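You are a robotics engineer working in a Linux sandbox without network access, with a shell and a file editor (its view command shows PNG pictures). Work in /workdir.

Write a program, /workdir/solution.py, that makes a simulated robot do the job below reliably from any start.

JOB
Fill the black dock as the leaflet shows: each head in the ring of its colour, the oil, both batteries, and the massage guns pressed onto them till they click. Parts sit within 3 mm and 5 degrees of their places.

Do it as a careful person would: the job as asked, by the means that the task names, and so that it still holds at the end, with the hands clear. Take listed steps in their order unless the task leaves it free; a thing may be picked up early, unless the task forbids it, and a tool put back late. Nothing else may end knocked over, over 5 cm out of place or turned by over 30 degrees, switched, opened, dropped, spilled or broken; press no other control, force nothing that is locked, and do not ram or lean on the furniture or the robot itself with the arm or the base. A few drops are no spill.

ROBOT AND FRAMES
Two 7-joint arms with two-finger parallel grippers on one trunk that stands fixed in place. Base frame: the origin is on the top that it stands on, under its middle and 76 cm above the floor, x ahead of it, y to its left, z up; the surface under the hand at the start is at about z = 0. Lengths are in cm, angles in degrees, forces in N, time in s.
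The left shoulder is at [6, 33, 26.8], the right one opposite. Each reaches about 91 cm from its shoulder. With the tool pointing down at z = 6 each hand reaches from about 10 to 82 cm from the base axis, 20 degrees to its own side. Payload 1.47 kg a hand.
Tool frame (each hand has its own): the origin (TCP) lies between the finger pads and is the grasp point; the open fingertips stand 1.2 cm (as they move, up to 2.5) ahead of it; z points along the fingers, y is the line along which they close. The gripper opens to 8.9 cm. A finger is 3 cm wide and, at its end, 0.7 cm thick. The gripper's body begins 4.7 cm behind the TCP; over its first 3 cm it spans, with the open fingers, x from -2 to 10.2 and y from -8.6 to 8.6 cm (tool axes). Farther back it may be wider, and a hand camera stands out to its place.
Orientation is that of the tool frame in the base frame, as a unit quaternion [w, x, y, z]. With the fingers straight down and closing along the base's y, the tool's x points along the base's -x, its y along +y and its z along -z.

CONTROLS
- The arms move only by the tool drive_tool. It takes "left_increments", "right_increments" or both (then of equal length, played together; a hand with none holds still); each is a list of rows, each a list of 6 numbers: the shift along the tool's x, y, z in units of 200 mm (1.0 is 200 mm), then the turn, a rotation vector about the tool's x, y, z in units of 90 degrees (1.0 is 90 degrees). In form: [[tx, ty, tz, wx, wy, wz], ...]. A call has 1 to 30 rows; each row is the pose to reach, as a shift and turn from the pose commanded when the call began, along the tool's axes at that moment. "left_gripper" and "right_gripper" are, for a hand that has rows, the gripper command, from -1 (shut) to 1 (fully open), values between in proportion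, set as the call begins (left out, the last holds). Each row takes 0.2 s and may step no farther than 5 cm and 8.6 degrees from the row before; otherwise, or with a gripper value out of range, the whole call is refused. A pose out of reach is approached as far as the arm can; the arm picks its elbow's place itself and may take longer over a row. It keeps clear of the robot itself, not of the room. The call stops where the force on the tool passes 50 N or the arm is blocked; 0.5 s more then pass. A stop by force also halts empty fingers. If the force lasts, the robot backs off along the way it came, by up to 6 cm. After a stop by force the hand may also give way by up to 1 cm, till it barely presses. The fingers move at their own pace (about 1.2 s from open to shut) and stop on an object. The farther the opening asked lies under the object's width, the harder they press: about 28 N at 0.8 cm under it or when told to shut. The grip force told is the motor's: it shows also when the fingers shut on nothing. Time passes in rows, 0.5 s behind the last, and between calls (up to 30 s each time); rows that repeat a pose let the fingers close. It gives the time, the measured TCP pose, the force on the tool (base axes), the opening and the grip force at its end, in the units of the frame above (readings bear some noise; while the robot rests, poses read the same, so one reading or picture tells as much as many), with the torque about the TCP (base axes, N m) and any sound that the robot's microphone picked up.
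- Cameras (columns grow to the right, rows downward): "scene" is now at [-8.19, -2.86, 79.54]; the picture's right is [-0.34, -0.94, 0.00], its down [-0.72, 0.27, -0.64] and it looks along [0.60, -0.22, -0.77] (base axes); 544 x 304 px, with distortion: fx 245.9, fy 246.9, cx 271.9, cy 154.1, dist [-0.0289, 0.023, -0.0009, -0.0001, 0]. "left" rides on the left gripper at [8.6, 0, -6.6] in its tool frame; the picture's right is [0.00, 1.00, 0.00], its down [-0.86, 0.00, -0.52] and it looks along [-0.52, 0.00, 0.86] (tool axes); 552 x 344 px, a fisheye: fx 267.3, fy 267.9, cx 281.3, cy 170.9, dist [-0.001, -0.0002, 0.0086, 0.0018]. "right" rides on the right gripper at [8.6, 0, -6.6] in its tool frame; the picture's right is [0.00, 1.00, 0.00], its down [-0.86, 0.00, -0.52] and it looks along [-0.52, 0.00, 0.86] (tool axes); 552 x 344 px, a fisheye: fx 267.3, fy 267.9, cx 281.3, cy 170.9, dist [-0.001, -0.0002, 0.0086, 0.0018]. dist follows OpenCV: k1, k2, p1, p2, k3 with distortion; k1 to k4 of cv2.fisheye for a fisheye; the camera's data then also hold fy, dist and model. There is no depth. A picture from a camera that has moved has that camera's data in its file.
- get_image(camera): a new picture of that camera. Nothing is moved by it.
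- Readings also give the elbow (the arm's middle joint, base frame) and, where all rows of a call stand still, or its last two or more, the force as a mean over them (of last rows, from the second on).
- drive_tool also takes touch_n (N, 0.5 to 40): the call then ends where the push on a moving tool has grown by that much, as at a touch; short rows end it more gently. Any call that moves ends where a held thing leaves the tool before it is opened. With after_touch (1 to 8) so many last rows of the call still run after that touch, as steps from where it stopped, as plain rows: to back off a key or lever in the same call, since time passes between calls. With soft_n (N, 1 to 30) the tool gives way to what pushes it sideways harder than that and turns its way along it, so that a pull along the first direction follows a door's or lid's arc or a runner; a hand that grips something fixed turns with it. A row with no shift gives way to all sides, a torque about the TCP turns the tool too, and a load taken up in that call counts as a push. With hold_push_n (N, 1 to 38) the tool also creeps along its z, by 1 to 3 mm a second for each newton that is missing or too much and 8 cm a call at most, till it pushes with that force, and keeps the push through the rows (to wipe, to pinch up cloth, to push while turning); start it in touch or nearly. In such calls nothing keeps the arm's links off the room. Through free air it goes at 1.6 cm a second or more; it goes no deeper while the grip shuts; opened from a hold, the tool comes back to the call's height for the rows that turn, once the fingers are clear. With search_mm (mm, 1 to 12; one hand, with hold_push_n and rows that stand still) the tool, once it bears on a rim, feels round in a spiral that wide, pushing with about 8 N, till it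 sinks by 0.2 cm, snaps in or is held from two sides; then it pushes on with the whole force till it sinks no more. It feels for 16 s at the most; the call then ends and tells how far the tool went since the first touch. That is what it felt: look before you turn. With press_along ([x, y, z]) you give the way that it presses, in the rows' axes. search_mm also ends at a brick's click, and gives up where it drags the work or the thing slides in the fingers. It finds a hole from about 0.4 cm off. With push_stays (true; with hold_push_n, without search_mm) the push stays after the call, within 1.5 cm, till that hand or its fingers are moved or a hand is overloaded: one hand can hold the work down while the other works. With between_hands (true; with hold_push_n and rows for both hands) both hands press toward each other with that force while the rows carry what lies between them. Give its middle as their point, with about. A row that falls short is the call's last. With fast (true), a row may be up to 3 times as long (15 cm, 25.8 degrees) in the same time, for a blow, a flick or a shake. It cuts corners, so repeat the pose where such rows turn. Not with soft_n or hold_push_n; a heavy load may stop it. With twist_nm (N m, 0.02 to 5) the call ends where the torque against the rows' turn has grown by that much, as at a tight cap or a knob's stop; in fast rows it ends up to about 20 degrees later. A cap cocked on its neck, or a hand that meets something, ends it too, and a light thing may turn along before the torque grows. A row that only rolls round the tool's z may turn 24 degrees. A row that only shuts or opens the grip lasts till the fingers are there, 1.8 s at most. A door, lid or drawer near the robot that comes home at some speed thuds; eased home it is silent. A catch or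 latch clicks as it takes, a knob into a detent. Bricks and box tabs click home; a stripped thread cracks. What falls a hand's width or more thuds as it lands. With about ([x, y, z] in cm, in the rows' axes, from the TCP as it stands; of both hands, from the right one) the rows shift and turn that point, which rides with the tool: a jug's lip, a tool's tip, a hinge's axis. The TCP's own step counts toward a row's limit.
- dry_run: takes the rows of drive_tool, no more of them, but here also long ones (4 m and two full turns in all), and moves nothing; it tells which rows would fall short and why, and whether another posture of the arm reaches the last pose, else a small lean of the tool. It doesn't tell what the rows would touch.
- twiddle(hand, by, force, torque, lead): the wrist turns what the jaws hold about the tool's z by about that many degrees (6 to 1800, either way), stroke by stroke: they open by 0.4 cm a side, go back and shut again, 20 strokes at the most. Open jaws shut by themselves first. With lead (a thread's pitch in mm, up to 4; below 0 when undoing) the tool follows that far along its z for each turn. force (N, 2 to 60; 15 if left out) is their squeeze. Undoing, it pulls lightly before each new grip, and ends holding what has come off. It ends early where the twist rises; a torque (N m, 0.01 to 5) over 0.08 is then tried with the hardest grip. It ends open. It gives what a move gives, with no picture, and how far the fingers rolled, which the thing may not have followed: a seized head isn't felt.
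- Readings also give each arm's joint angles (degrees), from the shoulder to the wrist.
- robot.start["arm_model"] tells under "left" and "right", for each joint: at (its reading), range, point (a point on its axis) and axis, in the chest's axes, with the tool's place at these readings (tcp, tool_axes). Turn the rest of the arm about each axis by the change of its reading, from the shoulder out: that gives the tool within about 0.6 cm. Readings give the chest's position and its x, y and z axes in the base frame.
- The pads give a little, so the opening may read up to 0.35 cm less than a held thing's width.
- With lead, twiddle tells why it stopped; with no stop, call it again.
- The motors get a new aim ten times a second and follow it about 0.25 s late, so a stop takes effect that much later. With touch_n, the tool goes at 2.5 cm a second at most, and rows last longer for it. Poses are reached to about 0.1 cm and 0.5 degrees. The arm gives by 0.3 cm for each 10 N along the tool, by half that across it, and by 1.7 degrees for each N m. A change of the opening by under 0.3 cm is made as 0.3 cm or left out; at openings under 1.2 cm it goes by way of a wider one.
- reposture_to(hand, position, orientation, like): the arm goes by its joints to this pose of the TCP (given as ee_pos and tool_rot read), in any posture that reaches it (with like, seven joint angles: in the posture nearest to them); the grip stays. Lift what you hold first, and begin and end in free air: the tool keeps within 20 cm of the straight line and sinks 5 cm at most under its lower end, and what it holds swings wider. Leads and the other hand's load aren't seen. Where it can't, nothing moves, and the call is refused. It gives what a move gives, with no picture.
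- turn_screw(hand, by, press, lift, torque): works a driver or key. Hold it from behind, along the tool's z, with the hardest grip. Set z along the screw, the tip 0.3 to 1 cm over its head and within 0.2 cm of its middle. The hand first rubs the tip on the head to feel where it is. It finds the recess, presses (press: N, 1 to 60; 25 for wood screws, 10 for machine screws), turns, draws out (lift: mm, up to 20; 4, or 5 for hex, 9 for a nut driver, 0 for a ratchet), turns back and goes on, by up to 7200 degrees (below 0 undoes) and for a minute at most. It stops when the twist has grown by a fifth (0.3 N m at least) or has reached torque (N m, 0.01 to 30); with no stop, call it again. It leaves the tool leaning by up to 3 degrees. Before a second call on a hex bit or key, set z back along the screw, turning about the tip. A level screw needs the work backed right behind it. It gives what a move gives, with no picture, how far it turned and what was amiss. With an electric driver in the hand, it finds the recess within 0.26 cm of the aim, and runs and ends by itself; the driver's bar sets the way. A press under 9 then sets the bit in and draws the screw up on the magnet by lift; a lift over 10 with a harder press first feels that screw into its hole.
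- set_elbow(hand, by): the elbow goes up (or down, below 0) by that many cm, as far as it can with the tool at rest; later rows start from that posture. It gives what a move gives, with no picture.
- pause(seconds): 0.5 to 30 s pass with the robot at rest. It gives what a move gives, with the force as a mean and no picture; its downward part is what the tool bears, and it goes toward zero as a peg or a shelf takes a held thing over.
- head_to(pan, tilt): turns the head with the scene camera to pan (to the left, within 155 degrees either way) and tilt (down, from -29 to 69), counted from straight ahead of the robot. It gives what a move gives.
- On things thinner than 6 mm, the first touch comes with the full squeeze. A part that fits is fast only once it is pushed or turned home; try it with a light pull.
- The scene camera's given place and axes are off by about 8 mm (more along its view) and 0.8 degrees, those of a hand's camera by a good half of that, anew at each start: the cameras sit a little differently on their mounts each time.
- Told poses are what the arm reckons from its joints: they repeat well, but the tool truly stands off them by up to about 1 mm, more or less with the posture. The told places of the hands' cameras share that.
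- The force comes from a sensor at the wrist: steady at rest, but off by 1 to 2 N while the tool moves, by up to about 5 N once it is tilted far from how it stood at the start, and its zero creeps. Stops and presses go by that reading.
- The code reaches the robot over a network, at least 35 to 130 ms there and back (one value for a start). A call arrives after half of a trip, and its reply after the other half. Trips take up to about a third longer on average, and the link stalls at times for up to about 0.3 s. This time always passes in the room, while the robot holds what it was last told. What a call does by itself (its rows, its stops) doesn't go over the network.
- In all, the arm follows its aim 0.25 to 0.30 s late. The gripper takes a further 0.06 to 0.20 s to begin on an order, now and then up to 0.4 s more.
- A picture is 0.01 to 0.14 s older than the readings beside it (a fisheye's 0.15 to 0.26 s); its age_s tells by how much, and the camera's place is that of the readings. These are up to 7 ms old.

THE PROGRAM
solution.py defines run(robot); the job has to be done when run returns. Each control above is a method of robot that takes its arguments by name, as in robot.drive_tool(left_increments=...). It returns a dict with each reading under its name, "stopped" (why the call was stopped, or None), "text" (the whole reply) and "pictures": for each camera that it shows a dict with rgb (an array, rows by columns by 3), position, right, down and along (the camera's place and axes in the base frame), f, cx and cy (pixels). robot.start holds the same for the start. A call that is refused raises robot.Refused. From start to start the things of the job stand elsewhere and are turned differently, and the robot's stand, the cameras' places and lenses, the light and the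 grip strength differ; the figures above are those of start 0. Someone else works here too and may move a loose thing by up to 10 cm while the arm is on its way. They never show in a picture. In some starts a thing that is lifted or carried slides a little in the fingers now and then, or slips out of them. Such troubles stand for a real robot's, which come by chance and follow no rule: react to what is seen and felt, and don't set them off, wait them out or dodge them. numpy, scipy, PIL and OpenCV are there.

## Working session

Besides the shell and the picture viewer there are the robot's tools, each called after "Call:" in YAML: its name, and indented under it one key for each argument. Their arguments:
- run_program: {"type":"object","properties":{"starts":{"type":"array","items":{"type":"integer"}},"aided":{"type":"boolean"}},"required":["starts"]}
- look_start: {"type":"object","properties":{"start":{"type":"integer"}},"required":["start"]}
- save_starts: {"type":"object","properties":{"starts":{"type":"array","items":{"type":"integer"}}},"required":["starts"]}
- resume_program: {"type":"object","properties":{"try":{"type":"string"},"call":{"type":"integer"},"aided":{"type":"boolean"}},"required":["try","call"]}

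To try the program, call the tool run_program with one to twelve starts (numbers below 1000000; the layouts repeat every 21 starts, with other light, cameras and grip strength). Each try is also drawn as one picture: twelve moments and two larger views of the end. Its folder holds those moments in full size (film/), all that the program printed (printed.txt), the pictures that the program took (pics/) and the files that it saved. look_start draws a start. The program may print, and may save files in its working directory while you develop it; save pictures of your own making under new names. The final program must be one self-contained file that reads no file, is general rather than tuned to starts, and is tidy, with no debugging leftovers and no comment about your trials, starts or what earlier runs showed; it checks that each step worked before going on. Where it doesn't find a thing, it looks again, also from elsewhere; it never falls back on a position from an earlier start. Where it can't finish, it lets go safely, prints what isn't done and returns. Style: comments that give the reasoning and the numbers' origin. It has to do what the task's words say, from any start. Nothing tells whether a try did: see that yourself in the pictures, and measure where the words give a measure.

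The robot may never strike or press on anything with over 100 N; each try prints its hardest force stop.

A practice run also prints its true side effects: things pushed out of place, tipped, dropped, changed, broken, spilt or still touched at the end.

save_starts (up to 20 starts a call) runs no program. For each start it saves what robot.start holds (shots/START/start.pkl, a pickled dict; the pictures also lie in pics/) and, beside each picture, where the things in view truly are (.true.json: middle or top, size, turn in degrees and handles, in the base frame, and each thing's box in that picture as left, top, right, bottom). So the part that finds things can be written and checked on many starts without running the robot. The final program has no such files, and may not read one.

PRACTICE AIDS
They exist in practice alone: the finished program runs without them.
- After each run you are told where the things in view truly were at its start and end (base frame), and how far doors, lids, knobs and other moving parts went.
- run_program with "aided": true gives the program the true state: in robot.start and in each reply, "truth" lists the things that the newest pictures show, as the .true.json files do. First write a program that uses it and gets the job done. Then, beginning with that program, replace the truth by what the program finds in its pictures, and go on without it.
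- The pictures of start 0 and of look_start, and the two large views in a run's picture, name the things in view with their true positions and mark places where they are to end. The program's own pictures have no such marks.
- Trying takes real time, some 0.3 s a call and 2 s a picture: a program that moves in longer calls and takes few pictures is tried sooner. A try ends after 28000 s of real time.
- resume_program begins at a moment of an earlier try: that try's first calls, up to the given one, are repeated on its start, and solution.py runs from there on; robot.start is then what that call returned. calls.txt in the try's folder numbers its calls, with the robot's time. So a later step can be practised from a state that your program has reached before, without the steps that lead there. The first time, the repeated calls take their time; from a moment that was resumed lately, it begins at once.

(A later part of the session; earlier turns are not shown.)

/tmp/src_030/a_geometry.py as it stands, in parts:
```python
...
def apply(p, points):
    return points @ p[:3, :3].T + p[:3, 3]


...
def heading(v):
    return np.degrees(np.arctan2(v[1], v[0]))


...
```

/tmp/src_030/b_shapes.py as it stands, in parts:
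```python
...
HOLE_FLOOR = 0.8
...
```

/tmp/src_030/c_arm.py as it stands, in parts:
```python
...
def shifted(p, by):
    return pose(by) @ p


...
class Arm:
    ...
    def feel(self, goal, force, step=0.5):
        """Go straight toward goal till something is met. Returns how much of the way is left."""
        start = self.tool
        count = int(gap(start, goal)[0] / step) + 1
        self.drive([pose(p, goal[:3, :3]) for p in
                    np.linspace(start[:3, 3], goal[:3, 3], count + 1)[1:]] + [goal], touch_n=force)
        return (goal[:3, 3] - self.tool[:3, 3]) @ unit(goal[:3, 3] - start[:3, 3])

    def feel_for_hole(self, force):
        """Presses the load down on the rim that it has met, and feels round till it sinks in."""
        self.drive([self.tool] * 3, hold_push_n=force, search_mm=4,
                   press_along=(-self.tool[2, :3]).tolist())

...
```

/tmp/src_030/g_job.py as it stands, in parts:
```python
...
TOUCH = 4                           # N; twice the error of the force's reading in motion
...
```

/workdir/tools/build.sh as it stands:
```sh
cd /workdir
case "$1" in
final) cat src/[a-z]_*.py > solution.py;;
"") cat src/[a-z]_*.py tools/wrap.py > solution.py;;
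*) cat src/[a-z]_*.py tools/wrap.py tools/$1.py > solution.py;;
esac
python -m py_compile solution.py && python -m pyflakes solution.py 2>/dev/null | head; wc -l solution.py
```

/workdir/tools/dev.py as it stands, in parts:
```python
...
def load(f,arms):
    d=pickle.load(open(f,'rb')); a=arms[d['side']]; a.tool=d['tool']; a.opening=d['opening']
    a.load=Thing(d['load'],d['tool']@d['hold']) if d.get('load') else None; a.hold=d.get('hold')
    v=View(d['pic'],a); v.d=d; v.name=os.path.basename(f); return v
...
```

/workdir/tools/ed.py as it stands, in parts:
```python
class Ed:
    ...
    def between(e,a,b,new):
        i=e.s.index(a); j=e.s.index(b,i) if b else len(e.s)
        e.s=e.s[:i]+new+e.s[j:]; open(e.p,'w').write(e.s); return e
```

```bash
cd /workdir; export OMP_NUM_THREADS=1; cat tools/dev.py | head -70; python - <<'EOF'
exec(open('/workdir/tools/dev.py').read())
for n in (31,33,34,35):
    D=pickle.load(open('runs/030_start142/p_%03d.pkl'%n,'rb'))
    d=[p for k,p,_ in D['things'] if k=='dock'][0]
    print(n,d[:3,3],heading(d[:3,0]),apply(d,np.array([0,-7.2,0])),[(t['name'][:8],t['centre'],t['yaw'],t.get('tilt')) for t in D['truth'] if t['name'].endswith('dock') or 'flat' in t['name']], D['tool'][:3,3])
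    if D['load']: print((D['tool']@D['hold']).round(3))
EOF
grep SEARCH runs/030_start142/log.txt; grep -c SEARCH runs/0[23]*/log.txt | grep -v ":0"
```

```text
import pickle,sys,glob,time,os
for f in sorted(glob.glob('/workdir/src/[a-z]_*.py')): exec(compile(open(f).read(),f,'exec'))
np.set_printoptions(precision=2,suppress=True,linewidth=200)
NAME={'massage gun dock':'dock','massage oil bottle':'oil','gun battery':'battery','massage gun':'gun','massage gun dock leaflet':'leaflet'}
def kind_of(n): return NAME.get(n) or ('tray' if n.endswith('parts tray') else n.split()[0] if n.endswith('massage head') else None)
class FakeArm:
    def __init__(s,side): s.side=side; s.mount=np.eye(4); s.load=None; s.tints=np.zeros((len(TINTS)-1,)*2)
def load(f,arms):
    d=pickle.load(open(f,'rb')); a=arms[d['side']]; a.tool=d['tool']; a.opening=d['opening']
    a.load=Thing(d['load'],d['tool']@d['hold']) if d.get('load') else None; a.hold=d.get('hold')
    v=View(d['pic'],a); v.d=d; v.name=os.path.basename(f); return v
def true_things(views):
    T={}
    for v in views:
        for t in v.d['truth']:
            k=kind_of(t['name'])
            if k:
                c=SHAPES[k].centre*[1,1,0]+[0,0,t['size'][2]/2]
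                th=Thing(k,pose(t['centre'])@turn(Z,t['yaw'])@pose(-c)); th.t=t; T[k,tuple(t['centre'])]=th
    return list(T.values())
def overlay(v,things,s=2,scene=None):
    im=cv2.resize(np.clip(v.rgb[:,:,::-1]*170,0,255).astype(np.uint8),None,fx=s,fy=s,interpolation=cv2.INTER_CUBIC)
    for t in things:
        P=v.outline(t,scene or things)[0]
        for u in (v.project(P)+.5)*s-.5: cv2.circle(im,tuple(np.round(u).astype(int)),0 if s<3 else 1,(255,0,255),-1)
    return im
PAL=np.array([(255,0,255),(90,140,170),(0,0,0),(70,70,70),(160,160,160),(255,255,255),(0,0,255),(0,128,255),(0,255,255),(0,200,0),(180,180,0),(255,60,0),(200,0,140)],np.uint8)
def tile(ims,cols,out='/workdir/v/a.png'):
    h=max(i.shape[0] for i in ims); w=max(i.shape[1] for i in ims); rows=(len(ims)+cols-1)//cols
    M=np.zeros((rows*h,cols*w,3),np.uint8)
    for k,i in enumerate(ims): M[k//cols*h:k//cols*h+i.shape[0],k%cols*w:k%cols*w+i.shape[1]]=i
    cv2.imwrite(out,M)
def showm(a): return '%s %s'%(a.mount[:3,3],np.degrees(spin(a.mount)))
def crop(v,t,scene,s=5,n=330):
    im=overlay(v,[t],s,scene); c=((v.project(t.centre)+.5)*s).astype(int); im=cv2.copyMakeBorder(im,n,n,n,n,0)
    c=np.clip(c,0,np.array(v.labels.shape[::-1])*s)
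    return im[c[1]+n//2:c[1]+n//2+n,c[0]+n//2:c[0]+n//2+n]
TALLY={}
def loadn(run,n):
    """A saved view with its own fake arm, and the things believed at that time."""
    d=(glob.glob('/workdir/runs/%s'%run)+glob.glob('/workdir/runs/%s*'%run))[0]; f=d+'/p_%03d.pkl'%n; side=pickle.load(open(f,'rb'))['side']
    a=FakeArm(side); a.tints=TALLY.setdefault((run,side),a.tints); v=load(f,{side:a}); a.mount=v.d['mount']; v.things=[Thing(k,p) for k,p,_ in v.d['things']]; v.n=n
    return v
def label(im,s): cv2.putText(im,str(s),(6,22),0,.7,(0,255,255),2); return im
31 [ 62.08 -20.19   0.  ] 94.54181022337544 [ 69.26 -19.62   0.  ] [('massage ', [62.1, -20.2, 1.4], 95.0, 0), ('flat mas', [66.0, 17.8, 3.0], 87.0, 0)] [ 68.73 -12.    13.02]
33 [ 62.08 -20.19   0.  ] 94.48621399011914 [ 69.26 -19.62   0.  ] [('massage ', [62.1, -20.2, 1.4], 95.0, 0), ('flat mas', [66.2, 17.7, 6.9], 87.0, 1)] [65.56 17.35  9.78]
[[ 1.   -0.01  0.   66.07]
 [ 0.01  1.   -0.   17.66]
 [-0.    0.    1.    4.33]
 [ 0.    0.    0.    1.  ]]
34 [ 62.08 -20.19   0.  ] 94.48621399011914 [ 69.26 -19.62   0.  ] [('massage ', [62.1, -20.2, 1.4], 95.0, 0), ('flat mas', [69.5, -19.5, 7.4], 28.0, 1)] [ 68.84 -19.19  10.19]
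[[  0.57   0.82  -0.    69.42]
 [ -0.82   0.57   0.   -19.6 ]
 [  0.     0.     1.     4.77]
 [  0.     0.     0.     1.  ]]
35 [ 62.05 -20.15   0.  ] 94.60225892767373 [ 69.23 -19.57   0.  ] [('massage ', [61.8, -19.4, 1.4], 97.0, 0), ('flat mas', [69.0, -18.4, 3.4], 26.0, 0)] [ 65.37 -17.06  11.8 ]
[c140 t341 r406]    SEARCH time: 340.6 left_ee_pos: [44.97, 40.02, 35.98] left_tool_rot: [0.001, 1.0, -0.002, 0.001] left_wrist_force: [0.3, -0.2, -0.1] left_mean force: [0.2, -0.03, -0.06] left_wrist_torque: [0.02, 0.04, -0.01] left_width: 8.89 left_finger_force: 0.0 left_joint angles: [-9.4, -15.7, -0.7, 111.5, -0.1, 84.1, -10.3] left_elbow: [3.2, 32.61, 56.4] right_ee_pos: [68.41, -18.19, 6.19] right_tool_rot: [0.055, 0.942, -0.214, 0.251] 
runs/020_start31/log.txt:1
runs/020_start32/log.txt:1
runs/020_start33/log.txt:1
runs/020_start36/log.txt:1
runs/020_start38/log.txt:1
runs/020_start46/log.txt:3
runs/021_start60/log.txt:1
runs/021_start62/log.txt:1
runs/022_start63/log.txt:2
runs/022_start71/log.txt:1
runs/026_start78/log.txt:1
runs/026_start84/log.txt:1
runs/027_start103/log.txt:2
runs/027_start87/log.txt:2
runs/027_start88/log.txt:3
runs/027_start89/log.txt:1
runs/027_start91/log.txt:1
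runs/027_start92/log.txt:1
runs/028_start100/log.txt:2
runs/028_start106/log.txt:5
runs/028_start109/log.txt:2
runs/028_start124/log.txt:1
runs/028_start98/log.txt:2
runs/030_start142/log.txt:1
```

```bash
cd /workdir; for f in runs/02[0-8]*/log.txt runs/030*/log.txt; do grep -B4 SEARCH $f | grep "lower\|feel left\|SEARCH" | sed -e 's/SEARCH.*right_ee_pos/ R/' -e 's/ t[0-9]* r[0-9]*\]/]/' | cut -c1-110 | paste - - - | sed "s|^|${f:5:13} |" | cut -c1-260; done
```

```text
020_start31/l [c236] lower r battery [ 62.  -12.6   6.4] y177 l2 c0.94 q[10. 31. 12. 97. -8. 51. 29.]	[c238]  feel left 2.08 F [-1.6 -0.6 -0.3] off [-0.   -0.07  2.08]	[c239]     R: [61.87, -12.66, 6.49] right_tool_rot: [0.002, 0.999, -0.029, 0.016] righ
020_start32/l [c177] lower r ball [ 64.4 -13.    6. ] y-166 l15 c0.52 q[  3.  29.  18. 106. -18.  33.  18.]	[c179]  feel left 2.05 F [0. 0. 0.] off [-0.03  0.02  2.05]	[c180]     R: [64.47, -13.06, 6.01] right_tool_rot: [-0.017, 0.983, 0.12, 0.137] r
020_start33/l [c182] lower r oil [ 55.  -24.8   7. ] y-172 l0 c0.95 q[  7.  14.   2. 120.  -0.  46.   2.]	[c184]  feel left 1.92 F [ 0.  -0.7 -0.5] off [-0.02 -0.    1.92]	[c185]     R: [55.04, -24.82, 6.96] right_tool_rot: [-0.001, 0.998, 0.06, -0.002] right_
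020_start36/l [c179] lower r oil [ 48.8 -20.7   6.9] y-163 l0 c0.95 q[ 21.   6.  -5. 131.   1.  43.  -1.]	[c181]  feel left 1.88 F [ 0.1 -0.3 -0.5] off [-0.01 -0.03  1.88]	[c182]     R: [47.96, -20.33, 6.91] right_tool_rot: [-0.001, 0.988, 0.151, 0.002] rig
020_start38/l [c147] lower r flat [ 66.1 -25.4   6.4] y-175 l15 c0.87 q[  7.  25.   0. 110.  -2.  30.   4.]	[c149]  feel left 1.95 F [-0.2 -0.6  0.1] off [0.06 0.01 1.95]	[c150]     R: [66.2, -25.49, 6.36] right_tool_rot: [-0.005, 0.99, 0.027, 0.138] right
020_start46/l [c147] lower r flat [ 55.2 -24.9   6.2] y119 l30 c0.51 q[ 36.  15. -18. 126. -39.  42. 110.]	[c149]  feel left 2.12 F [-0.5  0.1  0.1] off [-0.08 -0.03  2.12]	[c150]     R: [55.01, -24.89, 6.29] right_tool_rot: [0.136, 0.826, -0.499, 0.224] righ
020_start46/l [c166] lower r ball [ 47.7 -25.3   6. ] y-136 l0 c0.82 q[  2.   3.   8. 137.  -1.  40. -33.]	[c168]  feel left 1.98 F [ 0.4  0.1 -0.5] off [ 0.08 -0.06  1.98]	[c169]     R: [47.87, -25.3, 6.01] right_tool_rot: [-0.001, 0.928, 0.374, -0.006] righ
020_start46/l [c223] lower r battery [ 47.7 -12.1   6.3] y178 l16 c0.75 q[ 26.   4.   2. 140. -21.  24.  48.]	[c225]  feel left 2.00 F [-0.5  0.  -2.3] off [ 0.05 -0.03  2.  ]	[c226]     R: [47.62, -12.31, 6.36] right_tool_rot: [-0.002, 0.989, 0.002, 0.146] ri
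021_start60/l [c115] lower r wedge [ 57.9 -21.4   6.8] y-95 l0 c0.87 q[  9.  20.   4. 112.  -1.  48. -71.]	[c117]  feel left 2.16 F [ 0.5 -0.8  0.5] off [ 0.05 -0.14  2.16]	[c118]     R: [57.88, -21.65, 6.36] right_tool_rot: [-0.002, 0.738, 0.675, 0.004] ri
021_start62/l [c95] lower r cushion [ 59.7 -28.5   6.9] y-171 l8 c0.87 q[ -4.  17.   8. 119.   1.  37.  -6.]	[c97]  feel left 2.73 F [ 0.6 -0.6  0.5] off [ 0.05 -0.01  2.73]	[c98]     R: [59.95, -28.49, 7.28] right_tool_rot: [-0.022, 0.994, 0.085, 0.073] rig
022_start63/l [c150] lower r bullet [ 60.1 -32.9   6. ] y144 l0 c0.65 q[ 20.  24. -21. 110.  11.  48.  28.]	[c152]  feel left 2.42 F [-0.3 -0.1  0. ] off [-0.01 -0.03  2.42]	[c153]     R: [60.12, -33.03, 5.96] right_tool_rot: [0.0, 0.953, -0.303, 0.001] right_
022_start63/l [c181] lower r flat [ 52.6 -33.7   6.4] y129 l15 c0.86 q[ 30.   7. -28. 135. -18.  31.  69.]	[c183]  feel left 2.62 F [-0.7 -0.2  0.2] off [-0.01  0.01  2.62]	[c184]     R: [52.41, -33.73, 6.31] right_tool_rot: [0.06, 0.892, -0.432, 0.117] right_
022_start71/l [c257] lower r battery [ 61.4 -14.4   6.4] y-168 l2 c0.94 q[ 10.  28.  10. 100.  -7.  50.  11.]	[c259]  feel left 2.48 F [ 0.   0.1 -1.5] off [ 0.02 -0.04  2.48]	[c260]     R: [61.38, -14.41, 6.43] right_tool_rot: [-0.002, 0.995, 0.104, 0.008] ri
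026_start78/l [c193] lower r ball [ 62.2 -27.7   6. ] y-177 l15 c0.51 q[ 25.  20. -19. 120.  12.  27.  -6.]	[c195]  feel left 2.45 F [-0.8  2.9 -1.2] off [-0.01  0.15  2.45]	[c196]     R: [62.25, -27.58, 6.0] right_tool_rot: [-0.008, 0.99, 0.038, 0.133] right_
026_start84/l [c172] lower r flat [ 52.2 -34.2   6.4] y-171 l15 c0.84 q[  4.   2.  -6. 143.   8.  20. -17.]	[c174]  feel left 2.50 F [ 0.7 -0.5 -0.4] off [0.   0.01 2.5 ]	[c175]     R: [52.25, -34.32, 6.38] right_tool_rot: [-0.011, 0.987, 0.081, 0.139] righ
027_start103/ [c76] lower r cushion [ 60.6 -19.2   6.7] y134 l30 c0.87 q[-29.  51.  49.  82. -11.  77.  63.]	[c78]  feel left 2.61 F [ 0.2  0.4 -0.3] off [ 0.02 -0.02  2.61]	[c79]     R: [60.51, -19.03, 6.62] right_tool_rot: [-0.107, 0.887, -0.377, -0.245] 
027_start103/ [c536] lower r ball [ 64.2 -33.    6.3] y164 l45 c0.67 q[  -7.   21.    5.  120. -115.   12.  124.]	[c538]  feel left 2.82 F [-0.7  0.   0.9] off [-0.    0.01  2.82]	[c539]     R: [64.15, -33.3, 6.47] right_tool_rot: [0.065, 0.916, -0.125, 0.375]
027_start87/l [c79] lower r cushion [ 64.1 -15.9   6.5] y121 l30 c0.86 q[-24.  54.  47.  77.  -8.  72.  74.]	[c81]  feel left 2.79 F [-0.3  0.   0.4] off [ 0.06 -0.    2.79]	[c82]     R: [64.02, -15.68, 6.43] right_tool_rot: [-0.134, 0.84, -0.471, -0.235] righ
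027_start87/l [c346] lower r oil [ 56.5 -20.4   7.8] y-104 l45 c0.95 q[  1.  48.  41.  80. -54. 104. -27.]	[c348]  feel left 2.50 F [-0.2 -1.5 -0.3] off [-0.03 -0.09  2.5 ]	[c349]     R: [56.42, -20.59, 7.8] right_tool_rot: [0.235, 0.724, 0.572, -0.304] right_
027_start88/l [c176] lower r bullet [ 64.1 -27.    6.1] y134 l30 c0.37 q[-25.  55.  39.  68.  -8.  85.  54.]	[c178]  feel left 2.41 F [-0.3  0.2  0.2] off [-0.06  0.02  2.41]	[c179]     R: [64.1, -26.97, 6.0] right_tool_rot: [-0.107, 0.888, -0.375, -0.244] rig
027_start88/l [c344] lower r gun [ 47.9 -12.3  15.1] y-91 l15 c1.40 q[ 21.   8.  11. 114. -15.  68. -50.]	[c346]  feel left 2.58 F [ 0.2  0.3 -1.7] off [ 0.03 -0.01  2.58]	[c347]     R: [48.46, -12.26, 15.12] right_tool_rot: [0.098, 0.708, 0.695, -0.08] right_
027_start88/l [c364] lower r gun [ 62.9 -12.5  15.1] y89 l30 c1.40 q[17. 24. -8. 96. 38. 60. 81.]	[c366]  feel left 3.09 F [-0.4  0.3 -2.1] off [0.03 0.03 3.09]	[c367]     R: [62.83, -12.52, 15.69] right_tool_rot: [0.172, -0.679, 0.692, 0.176] righ
027_start89/l [c311] lower r battery [ 54.1 -16.9   6.3] y-96 l45 c0.71 q[ 26.  38.  10.  90. -38.  88. -35.]	[c313]  feel left 2.50 F [ 0.6 -0.6 -1.4] off [ 0.08 -0.01  2.5 ]	[c314]     R: [53.65, -17.3, 6.34] right_tool_rot: [0.262, 0.677, 0.628, -0.281] rig
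027_start91/l [c53] lower r cushion [ 57.5 -11.9   6.3] y-165 l0 c0.87 q[ 11.  25.  12. 106.  -7.  50.  12.]	[c55]  feel left 2.30 F [-0.1 -0.6 -0.1] off [-0.   -0.05  2.3 ]	[c56]     R: [57.48, -11.83, 6.15] right_tool_rot: [-0.007, 0.99, 0.14, 0.001] right_w
027_start92/l [c186] lower l flat [ 56.4 -28.3   6.2] y132 l30 c0.56 q[56. 56. -9. 67. 10. 28. -3.]	[c188]  feel left 2.73 F [-0.2 -0.5  0.1] off [-0.03 -0.12  2.73]	[c189]     R: [47.99, -47.99, 36.06] right_tool_rot: [-0.002, 1.0, 0.001, -0.001] r
028_start100/ [c81] lower r cushion [ 61.3 -12.3   7.2] y170 l50 c0.97 q[   8.   21.   18.  122. -105.   33.  126.]	[c83]  feel left 2.26 F [ 1.1 -1.   1. ] off [0.04 0.03 2.26]	[c84]     R: [61.07, -12.14, 8.65] right_tool_rot: [0.038, 0.899, -0.08, 0.428] ri
028_start100/ [c398] lower r ball [ 69.6 -27.    6.6] y-175 l19 c0.97 q[ 13.  29.  -8. 106.   5.  27.  -3.]	[c400]  feel left 2.24 F [ 0.5 -1.4  0.9] off [ 0.08 -0.03  2.24]	[c401]     R: [69.82, -26.66, 6.69] right_tool_rot: [0.001, 0.986, 0.047, 0.16] right_
028_start106/ [c233] lower r flat [ 61.  -23.3   5.7] y-69 l69 c0.66 q[ -22.   57.   17.   74.   42.   94. -133.]	[c235]  feel left 2.16 F [1.  0.5 0.6] off [ 0.05 -0.01  2.16]	[c236]     R: [60.95, -23.42, 7.07] right_tool_rot: [-0.466, 0.467, 0.678, 0.323] r
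028_start106/ [c251] lower r flat [ 61.  -23.2   6.2] y-69 l69 c0.98 q[ -19.   55.   12.   74.   45.   95. -134.]	[c253]  feel left 2.03 F [0.6 0.6 0.3] off [0.03 0.02 2.03]	[c254]     R: [60.99, -23.35, 7.4] right_tool_rot: [-0.466, 0.466, 0.678, 0.327] right
028_start106/ [c295] lower r flat [ 60.4 -23.1   6.2] y-99 l45 c0.61 q[ -21.   27.   19.  113.   50.   50. -122.]	[c297]  feel left 2.57 F [0.3 0.2 0.1] off [ 0.03 -0.04  2.57]	[c298]     R: [60.46, -23.66, 6.94] right_tool_rot: [-0.246, 0.699, 0.61, 0.282] ri
028_start106/ [c340] lower r ball [ 59.4 -28.6   6.4] y81 l45 c0.88 q[ 25.  37.  -6.  92. -36.  78. 134.]	[c342]  feel left 2.80 F [-0.7  0.   0.1] off [-0.01 -0.02  2.8 ]	[c343]     R: [59.21, -28.53, 6.5] right_tool_rot: [-0.3, -0.597, 0.703, -0.242] right_
028_start106/ [c437] lower r gun [ 48.5 -12.5  14.5] y171 l15 c1.49 q[ 38.  13. -17. 106.  12.  74.  25.]	[c439]  feel left 3.04 F [-0.1  0.5 -3.4] off [0.03 0.03 3.04]	[c440]     R: [48.64, -12.34, 15.1] right_tool_rot: [-0.026, 0.989, -0.076, -0.126]
028_start109/ [c88] lower r cushion [ 61.2 -19.4   6.7] y164 l60 c0.97 q[   5.   19.   17.  129. -120.   42.  144.]	[c90]  feel left 2.02 F [ 1.2 -0.6 -0.5] off [ 0.09 -0.05  2.02]	[c91]     R: [61.32, -19.42, 6.39] right_tool_rot: [0.07, 0.856, -0.125, 0.497]
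028_start109/ [c237] lower r ball [ 47.1 -26.1   6.4] y-121 l45 c0.90 q[  21.   -2.  -24.  149.   80.   38. -132.]	[c239]  feel left 2.75 F [ 1.5 -0.7  0.2] off [ 0.03 -0.03  2.75]	[c240]     R: [47.33, -26.26, 6.45] right_tool_rot: [-0.193, 0.805, 0.448, 0.33
028_start124/ [c192] lower r bullet [ 65.4 -18.3   6. ] y-166 l0 c0.80 q[ 7. 35.  8. 90. -6. 56.  4.]	[c194]  feel left 2.37 F [-1.5 -1.1  0. ] off [-0.03 -0.02  2.37]	[c195]     R: [65.27, -18.01, 5.96] right_tool_rot: [0.0, 0.992, 0.123, 0.006] right_w
028_start98/l [c76] lower r cushion [ 58.  -15.3   7. ] y-124 l60 c0.97 q[ -14.   19.   23.  130.  106.   37. -147.]	[c78]  feel left 2.02 F [ 2.4  0.7 -1.6] off [0.04 0.12 2.02]	[c79]     R: [58.01, -15.26, 6.4] right_tool_rot: [-0.233, 0.764, 0.407, 0.444] r
028_start98/l [c131] lower r cushion [ 58.1 -15.    6.9] y-124 l45 c0.97 q[ -11.   18.   27.  126.   84.   21. -121.]	[c133]  feel left 2.55 F [ 0.9  1.1 -0.9] off [0.13 0.01 2.55]	[c134]     R: [58.28, -14.79, 6.81] right_tool_rot: [-0.18, 0.814, 0.439, 0.336
030_start142/ [c137] lower r flat [ 68.6 -19.1   6.3] y155 l30 c0.69 q[ 46.  35. -33. 108.  -8.  21.  54.]	[c139]  feel left 2.41 F [-1.6 -0.1 -0.6] off [-0.04 -0.01  2.41]	[c140]     R: [68.41, -18.19, 6.19] right_tool_rot: [0.055, 0.942, -0.214, 0.251] 
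```

```bash
cd /workdir; cat > /tmp/e5.py <<'EOF'
exec(open('/workdir/tools/ed.py').read())
g=Ed('g_job.py')
g.between("        # Slow rows keep the touch light.","        if docking and not -0.5 <",'''        # Slow rows keep the touch light. A part that stops short may only rub, or need a push for
        # its chamfer to guide it. On a hole's rim it stays 1.7 cm or more short, and beside the
        # dock it goes too deep.
        beyond = shifted(station.tool, -HOLE_FLOOR * Z)
        short = arm.feel(beyond, TOUCH, step=0.15) - HOLE_FLOOR
        if docking and short > 0.4:
            short = arm.feel(beyond, 2 * TOUCH, step=0.15) - HOLE_FLOOR
        if docking and short > 1.2:
            arm.feel_for_hole(1.5 * TOUCH)
''')
EOF
python /tmp/e5.py; awk 'length>100' src/*.py; sh tools/build.sh laid
```

```text
2149 solution.py
```

Call:
run_program:
  starts: [100,106,148,155,166,173,180,161]
  aided: true

```text
start 100: the program ran to its end; ended at 1055 s after 443 calls; force stops 0; side effects: none; picture: runs/031_start100/film.png
truly, at the start (base frame, cm): massage gun dock middle [62.1, -20.2, 1.4], turned 95.0 degrees; ball massage head middle [65.3, 1.8, 3.9], turned 87.0 degrees; flat massage head middle [66.0, 17.8, 3.0], turned 87.0 degrees; bullet massage head middle [65.5, -44.4, 3.8], turned 93.0 degrees; fork massage head middle [65.6, 9.9, 3.6], turned 87.0 degrees; wedge massage head middle [66.4, -60.3, 3.6], turned 93.0 degrees; cushion massage head middle [64.8, -49.6, 3.5], turned -81.0 degrees; massage oil bottle middle [56.7, -42.3, 5.4], turned 93.0 degrees; gun battery middle [57.9, -63.2, 4.1], turned 93.0 degrees; gun battery middle [57.4, 20.6, 4.1], turned 87.0 degrees; massage gun middle [57.3, -52.7,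 6.0], turned -177.0 degrees; massage gun middle [57.0, 6.4, 3.0], turned -20.0 degrees; massage gun dock leaflet middle [26.1, -7.3, 13.3], turned 88.0 degrees; left massage gun parts tray middle [61.3, -52.6, 1.0], turned 93.0 degrees; right massage gun parts tray middle [60.9, 10.0, 1.0], turned 87.0 degrees; tee shirt middle [16.4, -51.0, 2.2], its own corners (two of the hem, then the upper outer ends) [[-9.1, -39.6, 0.3], [-9.0, -55.9, 0.9], [25.4, -60.5, 3.5], [26.5, -40.3, 4.6]], the middle of its top edge [38.5, -51.4, 0.8], 34% lying open
truly, at the end (base frame, cm): massage gun dock middle [62.1, -20.2, 1.4], turned 95.0 degrees; ball massage head middle [70.0, -27.1, 4.3], turned 96.0 degrees; flat massage head middle [69.3, -19.6, 3.4], turned 100.0 degrees; bullet massage head middle [68.7, -12.0, 4.2], turned 131.0 degrees; fork massage head middle [64.1, -27.4, 4.0], turned 94.0 degrees; wedge massage head middle [63.5, -20.1, 4.0], turned 95.0 degrees; cushion massage head middle [62.9, -12.5, 3.9], turned -110.0 degrees; massage oil bottle middle [56.2, -20.6, 5.8], turned 150.0 degrees; gun battery middle [55.5, -13.2, 4.5], turned -85.0 degrees; gun battery middle [56.8, -28.2, 4.5], turned -85.0 degrees; massage gun middle [57.3, -28.2, 11.9], turned 95.0 degrees; massage gun middle [56.0, -13.1, 11.9], turned 95.0 degrees; table box left latch middle [36.3, 37.7, 11.9], turned to 148.0 degrees (shut 0.0, open 150.0); storage box middle [36.0, 55.0, 8.0], turned 91.0 degrees; green t-shirt middle [58.7, 53.0, 3.0], its own corners (two of the hem, then the upper outer ends) [[66.4, 50.9, 0.2], [59.8, 55.9, 0.5], [59.9, 61.6, 0.1], [64.2, 44.1, 0.1]], the middle of its top edge [48.8, 55.5, 0.9], 18% lying open; left massage gun parts tray middle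 [61.3, -52.6, 1.0], turned 93.0 degrees
truly, parts that move: table box left latch turns from 0 (shut) to 150 (open) degrees: 148 at the start, 148 to 148 on the way, 148 at the end
Looking again: the fingers met something short of the wedge
The dock is filled and both guns have clicked.
[c443 t1055 r1212] end

start 106: the program ran to its end; ended at 869 s after 370 calls; force stops 0; side effects: none; picture: runs/031_start106/film.png
truly, at the start (base frame, cm): massage gun dock middle [53.4, -21.0, 1.4], turned 81.0 degrees; ball massage head middle [64.7, 2.2, 3.9], turned 95.0 degrees; flat massage head middle [63.2, 18.1, 3.0], turned 95.0 degrees; bullet massage head middle [66.3, -43.0, 3.8], turned 92.0 degrees; fork massage head middle [64.0, 10.2, 3.6], turned 95.0 degrees; wedge massage head middle [66.9, -59.0, 3.6], turned 92.0 degrees; cushion massage head middle [66.3, -53.6, 3.5], turned 92.0 degrees; massage oil bottle middle [57.5, -40.7, 5.4], turned 92.0 degrees; gun battery middle [58.3, -61.7, 4.1], turned 92.0 degrees; gun battery middle [54.4, 19.7, 4.1], turned 95.0 degrees; massage gun middle [57.9, -51.2, 6.0], turned -178.0 degrees; massage gun middle [53.1, 3.7, 6.0], turned -100.0 degrees; sports vest middle [18.0, -80.7, 3.7], its own corners (two of the hem, then the upper outer ends) [[38.6, -84.7, 0.2], [-4.3, -78.4, 0.9], [8.7, -81.5, 4.1], [31.2, -84.8, 4.0]], the middle of its top edge [20.4, -82.1, 7.2], 30% lying open; shorts middle [16.1, -70.9, 1.0], its own corners (two of the hem, then the upper outer ends) [[42.3, -80.6, 0.2], [37.3, -57.5, 0.2], [-9.2, -63.8, 1.4], [-3.7, -83.6, 0.2]], the middle of its top edge [-7.2, -72.0, 0.6], 49% lying open; right massage gun parts tray middle [59.3, 9.7, 1.0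], turned 95.0 degrees; massage gun dock leaflet middle [26.5, -14.6, 13.3], turned 96.0 degrees
truly, at the end (base frame, cm): massage gun dock middle [53.4, -21.0, 1.4], turned 81.0 degrees; ball massage head middle [59.3, -29.5, 4.3], turned 70.0 degrees; flat massage head middle [60.5, -22.2, 3.4], turned 125.0 degrees; bullet massage head middle [61.6, -14.7, 4.2], turned 128.0 degrees; fork massage head middle [53.6, -28.5, 4.0], turned 81.0 degrees; wedge massage head middle [54.7, -21.2, 4.0], turned 80.0 degrees; cushion massage head middle [55.9, -13.8, 3.9], turned 163.0 degrees; massage oil bottle middle [47.4, -20.0, 5.8], turned 160.0 degrees; gun battery middle [48.7, -12.6, 4.5], turned -98.0 degrees; gun battery middle [46.3, -27.4, 4.5], turned 81.0 degrees; massage gun middle [46.8, -27.5, 11.9], turned 81.0 degrees; massage gun middle [49.2, -12.7, 11.9], turned 81.0 degrees; table box left latch middle [36.3, 37.7, 11.9], turned to 148.0 degrees (shut 0.0, open 150.0); storage box middle [36.0, 55.0, 8.0], turned 91.0 degrees; green t-shirt middle [58.7, 53.0, 3.0], its own corners (two of the hem, then the upper outer ends) [[66.4, 50.9, 0.2], [59.8, 55.9, 0.5], [59.9, 61.6, 0.1], [64.2, 44.1, 0.1]], the middle of its top edge [48.8, 55.5, 0.9], 18% lying open; left massage gun parts tray middle [61.9, -51.1, 1.0], turned 92.0 degrees
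truly, parts that move: table box left latch turns from 0 (shut) to 150 (open) degrees: 148 at the start, 148 to 148 on the way, 148 at the end
The dock is filled and both guns have clicked.
[c370 t869 r1057] end

start 148: the program ran to its end; ended at 915 s after 372 calls; force stops 0; side effects: none; picture: runs/031_start148/film.png
truly, at the start (base frame, cm): massage gun dock middle [53.4, -21.0, 1.4], turned 81.0 degrees; ball massage head middle [64.7, 2.2, 3.9], turned 95.0 degrees; flat massage head middle [63.2, 18.1, 3.0], turned 95.0 degrees; bullet massage head middle [66.3, -43.0, 3.8], turned 92.0 degrees; fork massage head middle [64.0, 10.2, 3.6], turned 95.0 degrees; wedge massage head middle [66.9, -59.0, 3.6], turned 92.0 degrees; cushion massage head middle [66.3, -53.6, 3.5], turned 92.0 degrees; massage oil bottle middle [57.5, -40.7, 5.4], turned 92.0 degrees; gun battery middle [58.3, -61.7, 4.1], turned 92.0 degrees; gun battery middle [54.4, 19.7, 4.1], turned 95.0 degrees; massage gun middle [57.9, -51.2, 6.0], turned -178.0 degrees; massage gun middle [53.1, 3.7, 6.0], turned -100.0 degrees; left massage gun parts tray middle [61.9, -51.1, 1.0], turned 92.0 degrees; right massage gun parts tray middle [59.3, 9.7, 1.0], turned 95.0 degrees; tee shirt middle [16.4, -51.0, 2.2], its own corners (two of the hem, then the upper outer ends) [[-9.1, -39.6, 0.3], [-9.0, -55.9, 0.9], [25.4, -60.5, 3.5], [26.5, -40.3, 4.6]], the middle of its top edge [38.5, -51.4, 0.8], 34% lying open; massage gun dock leaflet middle [26.5, -14.6, 13.3], turned 96.0 degrees
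truly, at the end (base frame, cm): massage gun dock middle [53.4, -21.0, 1.4], turned 81.0 degrees; ball massage head middle [59.3, -29.5, 4.3], turned 78.0 degrees; flat massage head middle [60.5, -22.1, 3.4], turned 67.0 degrees; bullet massage head middle [61.7, -14.8, 4.2], turned 124.0 degrees; fork massage head middle [53.6, -28.6, 4.0], turned 81.0 degrees; wedge massage head middle [54.8, -21.2, 4.0], turned 81.0 degrees; cushion massage head middle [56.0, -13.8, 3.9], turned 161.0 degrees; massage oil bottle middle [47.6, -20.0, 5.8], turned 152.0 degrees; gun battery middle [48.7, -12.6, 4.5], turned -99.0 degrees; gun battery middle [46.3, -27.4, 4.5], turned 81.0 degrees; massage gun middle [46.8, -27.5, 11.9], turned 80.0 degrees; massage gun middle [49.2, -12.7, 11.9], turned 80.0 degrees; table box left latch middle [36.3, 37.7, 11.9], turned to 148.0 degrees (shut 0.0, open 150.0); storage box middle [36.0, 55.0, 8.0], turned 91.0 degrees; green t-shirt middle [58.7, 53.0, 3.0], its own corners (two of the hem, then the upper outer ends) [[66.4, 50.9, 0.2], [59.8, 55.9, 0.5], [59.9, 61.6, 0.1], [64.2, 44.1, 0.1]], the middle of its top edge [48.8, 55.5, 0.9], 18% lying open; left massage gun parts tray middle [61.9, -51.1, 1.0], turned 92.0 degrees
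truly, parts that move: table box left latch turns from 0 (shut) to 150 (open) degrees: 148 at the start, 148 to 148 on the way, 148 at the end
Looking again: the fingers met something short of the wedge
Looking again: the fingers met something short of the flat
The dock is filled and both guns have clicked.
[c372 t915 r1106] end

start 155: the program ran to its end; ended at 1018 s after 430 calls; force stops 0; side effects: none; picture: runs/031_start155/film.png
truly, at the start (base frame, cm): massage gun dock middle [55.3, -21.8, 1.4], turned 12.0 degrees; ball massage head middle [67.1, -1.1, 3.9], turned 94.0 degrees; flat massage head middle [65.8, 14.9, 3.0], turned 94.0 degrees; bullet massage head middle [66.5, -43.8, 3.8], turned 93.0 degrees; fork massage head middle [66.4, 6.9, 3.6], turned 94.0 degrees; wedge massage head middle [67.4, -59.8, 3.6], turned 93.0 degrees; cushion massage head middle [66.0, -49.4, 3.5], turned 117.0 degrees; massage oil bottle middle [57.7, -41.7, 5.4], turned 93.0 degrees; gun battery middle [58.8, -62.7, 4.1], turned 93.0 degrees; gun battery middle [57.0, 16.6, 4.1], turned 94.0 degrees; massage gun middle [58.2, -52.2, 6.0], turned -177.0 degrees; massage gun middle [57.8, 6.1, 6.0], turned 4.0 degrees; massage gun dock leaflet middle [23.8, -9.4, 13.3], turned 90.0 degrees; right massage gun parts tray middle [61.8, 6.5, 1.0], turned 94.0 degrees; tee shirt middle [16.4, -51.0, 2.2], its own corners (two of the hem, then the upper outer ends) [[-9.1, -39.6, 0.3], [-9.0, -55.9, 0.9], [25.4, -60.5, 3.5], [26.5, -40.3, 4.6]], the middle of its top edge [38.5, -51.4, 0.8], 34% lying open; left massage gun parts tray middle [62.2, -52.1, 1.0], turned 93.0 degrees
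truly, at the end (base frame, cm): massage gun dock middle [55.2, -21.7, 1.4], turned 11.0 degrees; ball massage head middle [49.2, -30.2, 4.3], turned 73.0 degrees; flat massage head middle [56.7, -28.8, 3.4], turned 137.0 degrees; bullet massage head middle [64.0, -27.4, 4.2], turned -57.0 degrees; fork massage head middle [48.1, -24.6, 4.0], turned 6.0 degrees; wedge massage head middle [55.5, -23.1, 4.0], turned 11.0 degrees; cushion massage head middle [62.9, -21.6, 3.9], turned 83.0 degrees; massage oil bottle middle [54.1, -15.8, 5.8], turned 165.0 degrees; gun battery middle [61.5, -14.4, 4.5], turned -169.0 degrees; gun battery middle [46.7, -17.4, 4.5], turned 11.0 degrees; massage gun middle [46.8, -17.9, 11.9], turned 12.0 degrees; massage gun middle [61.5, -14.9, 11.9], turned 11.0 degrees; table box left latch middle [36.3, 37.7, 11.9], turned to 148.0 degrees (shut 0.0, open 150.0); storage box middle [36.0, 55.0, 8.0], turned 91.0 degrees; green t-shirt middle [58.7, 53.0, 3.0], its own corners (two of the hem, then the upper outer ends) [[66.4, 50.9, 0.2], [59.8, 55.9, 0.5], [59.9, 61.6, 0.1], [64.2, 44.1, 0.1]], the middle of its top edge [48.8, 55.5, 0.9], 18% lying open; left massage gun parts tray middle [62.2, -52.1, 1.0], turned 93.0 degrees
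truly, parts that move: table box left latch turns from 0 (shut) to 150 (open) degrees: 148 at the start, 148 to 148 on the way, 148 at the end
Looking again: the fingers met something short of the wedge
Looking again: the gun did not go into its place
The dock is filled and both guns have clicked.
[c430 t1018 r1200] end

start 166: the program ran to its end; ended at 1008 s after 431 calls; force stops 0; side effects: none; picture: runs/031_start166/film.png
truly, at the start (base frame, cm): massage gun dock middle [57.9, -25.6, 1.4], turned 89.0 degrees; ball massage head middle [65.7, -5.9, 3.9], turned 88.0 degrees; flat massage head middle [66.2, 10.1, 3.0], turned 88.0 degrees; bullet massage head middle [66.4, -45.6, 3.8], turned 93.0 degrees; fork massage head middle [64.2, 0.6, 3.6], turned -166.0 degrees; wedge massage head middle [67.4, -61.5, 3.6], turned 93.0 degrees; cushion massage head middle [66.9, -53.6, 3.5], turned 93.0 degrees; massage oil bottle middle [57.6, -43.5, 5.4], turned 93.0 degrees; gun battery middle [58.8, -64.5, 4.1], turned 93.0 degrees; gun battery middle [57.6, 12.8, 4.1], turned 88.0 degrees; massage gun middle [58.2, -54.0, 6.0], turned -177.0 degrees; massage gun middle [57.3, 2.3, 6.0], turned -2.0 degrees; right massage gun parts tray middle [61.3, 2.3, 1.0], turned 88.0 degrees; massage gun dock leaflet middle [23.0, -18.3, 13.3], turned 88.0 degrees; table box left latch middle [36.3, 32.7, 11.9], turned to 148.0 degrees (shut 0.0, open 150.0); tee shirt middle [16.4, -56.0, 2.2], its own corners (two of the hem, then the upper outer ends) [[-9.1, -44.6, 0.3], [-9.0, -60.9, 0.9], [25.4, -65.5, 3.5], [26.5, -45.3, 4.6]], the middle of its top edge [38.5, -56.4, 0.8], 34% lying open
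truly, at the end (base frame, cm): massage gun dock middle [57.9, -25.4, 1.4], turned 88.0 degrees; ball massage head middle [64.9, -33.1, 4.3], turned 68.0 degrees; flat massage head middle [65.2, -25.7, 3.4], turned 78.0 degrees; bullet massage head middle [65.3, -18.1, 4.2], turned 73.0 degrees; fork massage head middle [59.2, -32.9, 4.0], turned 87.0 degrees; wedge massage head middle [59.3, -25.5, 4.0], turned 89.0 degrees; cushion massage head middle [59.6, -17.9, 3.9], turned 136.0 degrees; massage oil bottle middle [52.0, -25.3, 5.8], turned 147.0 degrees; gun battery middle [52.2, -17.8, 4.5], turned 88.0 degrees; gun battery middle [51.7, -32.8, 4.5], turned 88.0 degrees; massage gun middle [52.2, -32.8, 11.9], turned 88.0 degrees; massage gun middle [52.7, -17.8, 11.9], turned 89.0 degrees; table box left latch middle [36.3, 32.7, 11.9], turned to 148.0 degrees (shut 0.0, open 150.0); storage box middle [36.0, 50.0, 8.0], turned 91.0 degrees; green t-shirt middle [58.7, 48.0, 3.0], its own corners (two of the hem, then the upper outer ends) [[66.4, 45.9, 0.2], [59.8, 50.9, 0.5], [59.9, 56.6, 0.1], [64.2, 39.1, 0.1]], the middle of its top edge [48.8, 50.5, 0.9], 18% lying open; table box right latch middle [35.7, 67.3, 11.9], turned to 148.0 degrees (shut 0.0, open 150.0)
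truly, parts that move: table box left latch turns from 0 (shut) to 150 (open) degrees: 148 at the start, 148 to 148 on the way, 148 at the end; table box right latch turns from 0 (shut) to 150 (open) degrees: 148 at the start, 148 to 148 on the way, 148 at the end
Looking again: the fingers met something short of the wedge
The dock is filled and both guns have clicked.
[c431 t1008 r1214] end

start 173: the program ran to its end; ended at 712 s after 317 calls; force stops 0; side effects: none; picture: runs/031_start173/film.png
truly, at the start (base frame, cm): massage gun dock middle [59.1, -26.5, 1.4], turned 85.0 degrees; ball massage head middle [68.1, -4.4, 3.9], turned 93.0 degrees; flat massage head middle [67.2, 11.6, 3.0], turned 93.0 degrees; bullet massage head middle [65.0, -47.2, 3.8], turned 98.0 degrees; fork massage head middle [65.9, 1.8, 3.6], turned -100.0 degrees; wedge massage head middle [67.1, -63.0, 3.6], turned 98.0 degrees; cushion massage head middle [66.0, -55.1, 3.5], turned 98.0 degrees; massage oil bottle middle [56.0, -45.7, 5.4], turned 98.0 degrees; gun battery middle [58.8, -66.6, 4.1], turned 98.0 degrees; gun battery middle [58.3, 13.5, 4.1], turned 93.0 degrees; massage gun middle [57.4, -56.1, 6.0], turned -172.0 degrees; massage gun middle [57.2, -0.9, 6.0], turned 85.0 degrees; massage gun dock leaflet middle [31.3, -15.3, 13.3], turned 77.0 degrees; shorts middle [16.1, -75.9, 1.0], its own corners (two of the hem, then the upper outer ends) [[42.3, -85.6, 0.2], [37.3, -62.5, 0.2], [-9.2, -68.8, 1.4], [-3.7, -88.6, 0.2]], the middle of its top edge [-7.2, -77.0, 0.6], 49% lying open; sports vest middle [18.0, -85.7, 3.7], its own corners (two of the hem, then the upper outer ends) [[38.6, -89.7, 0.2], [-4.3, -83.4, 0.9],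 [8.7, -86.5, 4.1], [31.2, -89.8, 4.0]], the middle of its top edge [20.4, -87.1, 7.2], 30% lying open; tee shirt middle [16.4, -56.0, 2.2], its own corners (two of the hem, then the upper outer ends) [[-9.1, -44.6, 0.3], [-9.0, -60.9, 0.9], [25.4, -65.5, 3.5], [26.5, -45.3, 4.6]], the middle of its top edge [38.5, -56.4, 0.8], 34% lying open
truly, at the end (base frame, cm): massage gun dock middle [59.2, -26.5, 1.4], turned 85.0 degrees; ball massage head middle [65.7, -34.6, 4.3], turned 71.0 degrees; flat massage head middle [66.4, -27.2, 3.4], turned 75.0 degrees; bullet massage head middle [67.0, -19.7, 4.2], turned 123.0 degrees; fork massage head middle [59.9, -34.0, 4.0], turned 85.0 degrees; wedge massage head middle [60.6, -26.7, 4.0], turned 84.0 degrees; cushion massage head middle [61.3, -19.1, 3.9], turned 125.0 degrees; massage oil bottle middle [53.2, -25.9, 5.8], turned 141.0 degrees; gun battery middle [53.9, -18.5, 4.5], turned -95.0 degrees; gun battery middle [52.5, -33.5, 4.5], turned 84.0 degrees; massage gun middle [53.0, -33.5, 11.9], turned 84.0 degrees; massage gun middle [54.4, -18.5, 11.9], turned 85.0 degrees; table box left latch middle [36.3, 32.7, 11.9], turned to 148.0 degrees (shut 0.0, open 150.0); storage box middle [36.0, 50.0, 8.0], turned 91.0 degrees; green t-shirt middle [58.7, 48.0, 3.0], its own corners (two of the hem, then the upper outer ends) [[66.4, 45.9, 0.2], [59.8, 50.9, 0.5], [59.9, 56.6, 0.1], [64.2, 39.1, 0.1]], the middle of its top edge [48.8, 50.5, 0.9], 18% lying open; table box right latch middle [35.7, 67.3, 11.9], turned to 148.0 degrees (shut 0.0, open 150.0)
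truly, parts that move: table box left latch turns from 0 (shut) to 150 (open) degrees: 148 at the start, 148 to 148 on the way, 148 at the end; table box right latch turns from 0 (shut) to 150 (open) degrees: 148 at the start, 148 to 148 on the way, 148 at the end
The dock is filled and both guns have clicked.
[c317 t712 r876] end

start 180: the program ran to its end; ended at 821 s after 354 calls; force stops 0; side effects: none; picture: runs/031_start180/film.png
truly, at the start (base frame, cm): massage gun dock middle [60.8, -25.6, 1.4], turned 83.0 degrees; ball massage head middle [65.5, -4.7, 3.9], turned 88.0 degrees; flat massage head middle [66.0, 11.3, 3.0], turned 88.0 degrees; bullet massage head middle [66.8, -46.9, 3.8], turned 95.0 degrees; fork massage head middle [65.8, 3.3, 3.6], turned 88.0 degrees; wedge massage head middle [68.2, -62.9, 3.6], turned 95.0 degrees; cushion massage head middle [65.2, -51.8, 3.5], turned 107.0 degrees; massage oil bottle middle [57.9, -45.0, 5.4], turned 95.0 degrees; gun battery middle [59.7, -66.0, 4.1], turned 95.0 degrees; gun battery middle [57.4, 14.0, 4.1], turned 88.0 degrees; massage gun middle [58.8, -55.5, 6.0], turned -175.0 degrees; massage gun middle [57.1, 3.5, 6.0], turned -2.0 degrees; shorts middle [16.1, -75.9, 1.0], its own corners (two of the hem, then the upper outer ends) [[42.3, -85.6, 0.2], [37.3, -62.5, 0.2], [-9.2, -68.8, 1.4], [-3.7, -88.6, 0.2]], the middle of its top edge [-7.2, -77.0, 0.6], 49% lying open; sports vest middle [18.0, -85.7, 3.7], its own corners (two of the hem, then the upper outer ends) [[38.6, -89.7, 0.2], [-4.3, -83.4, 0.9], [8.7, -86.5, 4.1], [31.2, -89.8, 4.0]], the middle of its top edge [20.4, -87.1, 7.2], 30% lying open; tee shirt middle [16.4, -56.0, 2.2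], its own corners (two of the hem, then the upper outer ends) [[-9.1, -44.6, 0.3], [-9.0, -60.9, 0.9], [25.4, -65.5, 3.5], [26.5, -45.3, 4.6]], the middle of its top edge [38.5, -56.4, 0.8], 34% lying open; massage gun dock leaflet middle [27.2, -12.4, 13.3], turned 86.0 degrees
truly, at the end (base frame, cm): massage gun dock middle [60.8, -25.6, 1.4], turned 83.0 degrees; ball massage head middle [67.0, -33.9, 4.3], turned 78.0 degrees; flat massage head middle [67.9, -26.5, 3.4], turned 60.0 degrees; bullet massage head middle [68.9, -19.0, 4.2], turned 123.0 degrees; fork massage head middle [61.3, -33.1, 4.0], turned 82.0 degrees; wedge massage head middle [62.2, -25.7, 4.0], turned 83.0 degrees; cushion massage head middle [63.1, -18.3, 3.9], turned 84.0 degrees; massage oil bottle middle [54.9, -24.9, 5.8], turned 146.0 degrees; gun battery middle [55.8, -17.4, 4.5], turned -97.0 degrees; gun battery middle [53.9, -32.3, 4.5], turned 83.0 degrees; massage gun middle [54.4, -32.3, 11.9], turned 83.0 degrees; massage gun middle [56.3, -17.4, 11.9], turned 83.0 degrees; table box left latch middle [36.3, 32.7, 11.9], turned to 148.0 degrees (shut 0.0, open 150.0); storage box middle [36.0, 50.0, 8.0], turned 91.0 degrees; green t-shirt middle [58.7, 48.0, 3.0], its own corners (two of the hem, then the upper outer ends) [[66.4, 45.9, 0.2], [59.8, 50.9, 0.5], [59.9, 56.6, 0.1], [64.2, 39.1, 0.1]], the middle of its top edge [48.8, 50.5, 0.9], 18% lying open; table box right latch middle [35.7, 67.3, 11.9], turned to 148.0 degrees (shut 0.0, open 150.0)
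truly, parts that move: table box left latch turns from 0 (shut) to 150 (open) degrees: 148 at the start, 148 to 148 on the way, 148 at the end; table box right latch turns from 0 (shut) to 150 (open) degrees: 148 at the start, 148 to 148 on the way, 148 at the end
Looking again: the fingers met something short of the wedge
The dock is filled and both guns have clicked.
[c354 t821 r1020] end

start 161: the program ran to its end; ended at 1294 s after 528 calls; force stops 0; side effects: none; picture: runs/031_start161/film.png
truly, at the start (base frame, cm): massage gun dock middle [57.1, -21.2, 1.4], turned 86.0 degrees; ball massage head middle [64.4, -1.2, 3.9], turned 90.0 degrees; flat massage head middle [64.3, 14.8, 3.0], turned 90.0 degrees; bullet massage head middle [66.7, -41.7, 3.8], turned 90.0 degrees; fork massage head middle [64.3, 6.8, 3.6], turned 90.0 degrees; wedge massage head middle [66.7, -57.7, 3.6], turned 90.0 degrees; cushion massage head middle [65.9, -47.0, 3.5], turned -123.0 degrees; massage oil bottle middle [58.0, -39.1, 5.4], turned 90.0 degrees; gun battery middle [58.0, -60.1, 4.1], turned 90.0 degrees; gun battery middle [55.6, 17.1, 4.1], turned 90.0 degrees; massage gun middle [58.0, -49.6, 6.0], turned 180.0 degrees; massage gun middle [58.1, 1.1, 2.6], turned 61.0 degrees; massage gun dock leaflet middle [23.0, -8.5, 13.3], turned 96.0 degrees; right massage gun parts tray middle [59.6, 6.8, 1.0], turned 90.0 degrees; left massage gun parts tray middle [62.0, -49.7, 1.0], turned 90.0 degrees; tee shirt middle [16.4, -51.0, 2.2], its own corners (two of the hem, then the upper outer ends) [[-9.1, -39.6, 0.3], [-9.0, -55.9, 0.9], [25.4, -60.5, 3.5], [26.5, -40.3, 4.6]], the middle of its top edge [38.5, -51.4, 0.8], 34%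 lying open
truly, at the end (base frame, cm): massage gun dock middle [57.1, -21.2, 1.4], turned 86.0 degrees; ball massage head middle [63.9, -29.2, 4.3], turned 65.0 degrees; flat massage head middle [64.4, -21.8, 3.4], turned 38.0 degrees; bullet massage head middle [64.8, -14.3, 4.2], turned 116.0 degrees; fork massage head middle [58.0, -28.7, 4.0], turned 87.0 degrees; wedge massage head middle [58.5, -21.4, 4.0], turned 86.0 degrees; cushion massage head middle [59.1, -13.8, 3.9], turned -139.0 degrees; massage oil bottle middle [51.2, -20.8, 5.8], turned 109.0 degrees; gun battery middle [51.7, -13.4, 4.5], turned -94.0 degrees; gun battery middle [50.7, -28.4, 4.5], turned 86.0 degrees; massage gun middle [51.2, -28.4, 11.9], turned 86.0 degrees; massage gun middle [52.2, -13.5, 11.9], turned 85.0 degrees; table box left latch middle [36.3, 37.7, 11.9], turned to 148.0 degrees (shut 0.0, open 150.0); storage box middle [36.0, 55.0, 8.0], turned 91.0 degrees; green t-shirt middle [58.7, 53.0, 3.0], its own corners (two of the hem, then the upper outer ends) [[66.4, 50.9, 0.2], [59.8, 55.9, 0.5], [59.9, 61.6, 0.1], [64.2, 44.1, 0.1]], the middle of its top edge [48.8, 55.5, 0.9], 18% lying open; left massage gun parts tray middle [62.0, -49.7, 1.0], turned 90.0 degrees
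truly, parts that move: table box left latch turns from 0 (shut) to 150 (open) degrees: 148 at the start, 148 to 148 on the way, 148 at the end
Looking again: no way to press a gun
The dock is filled and both guns have clicked.
[c528 t1294 r1411] end
```

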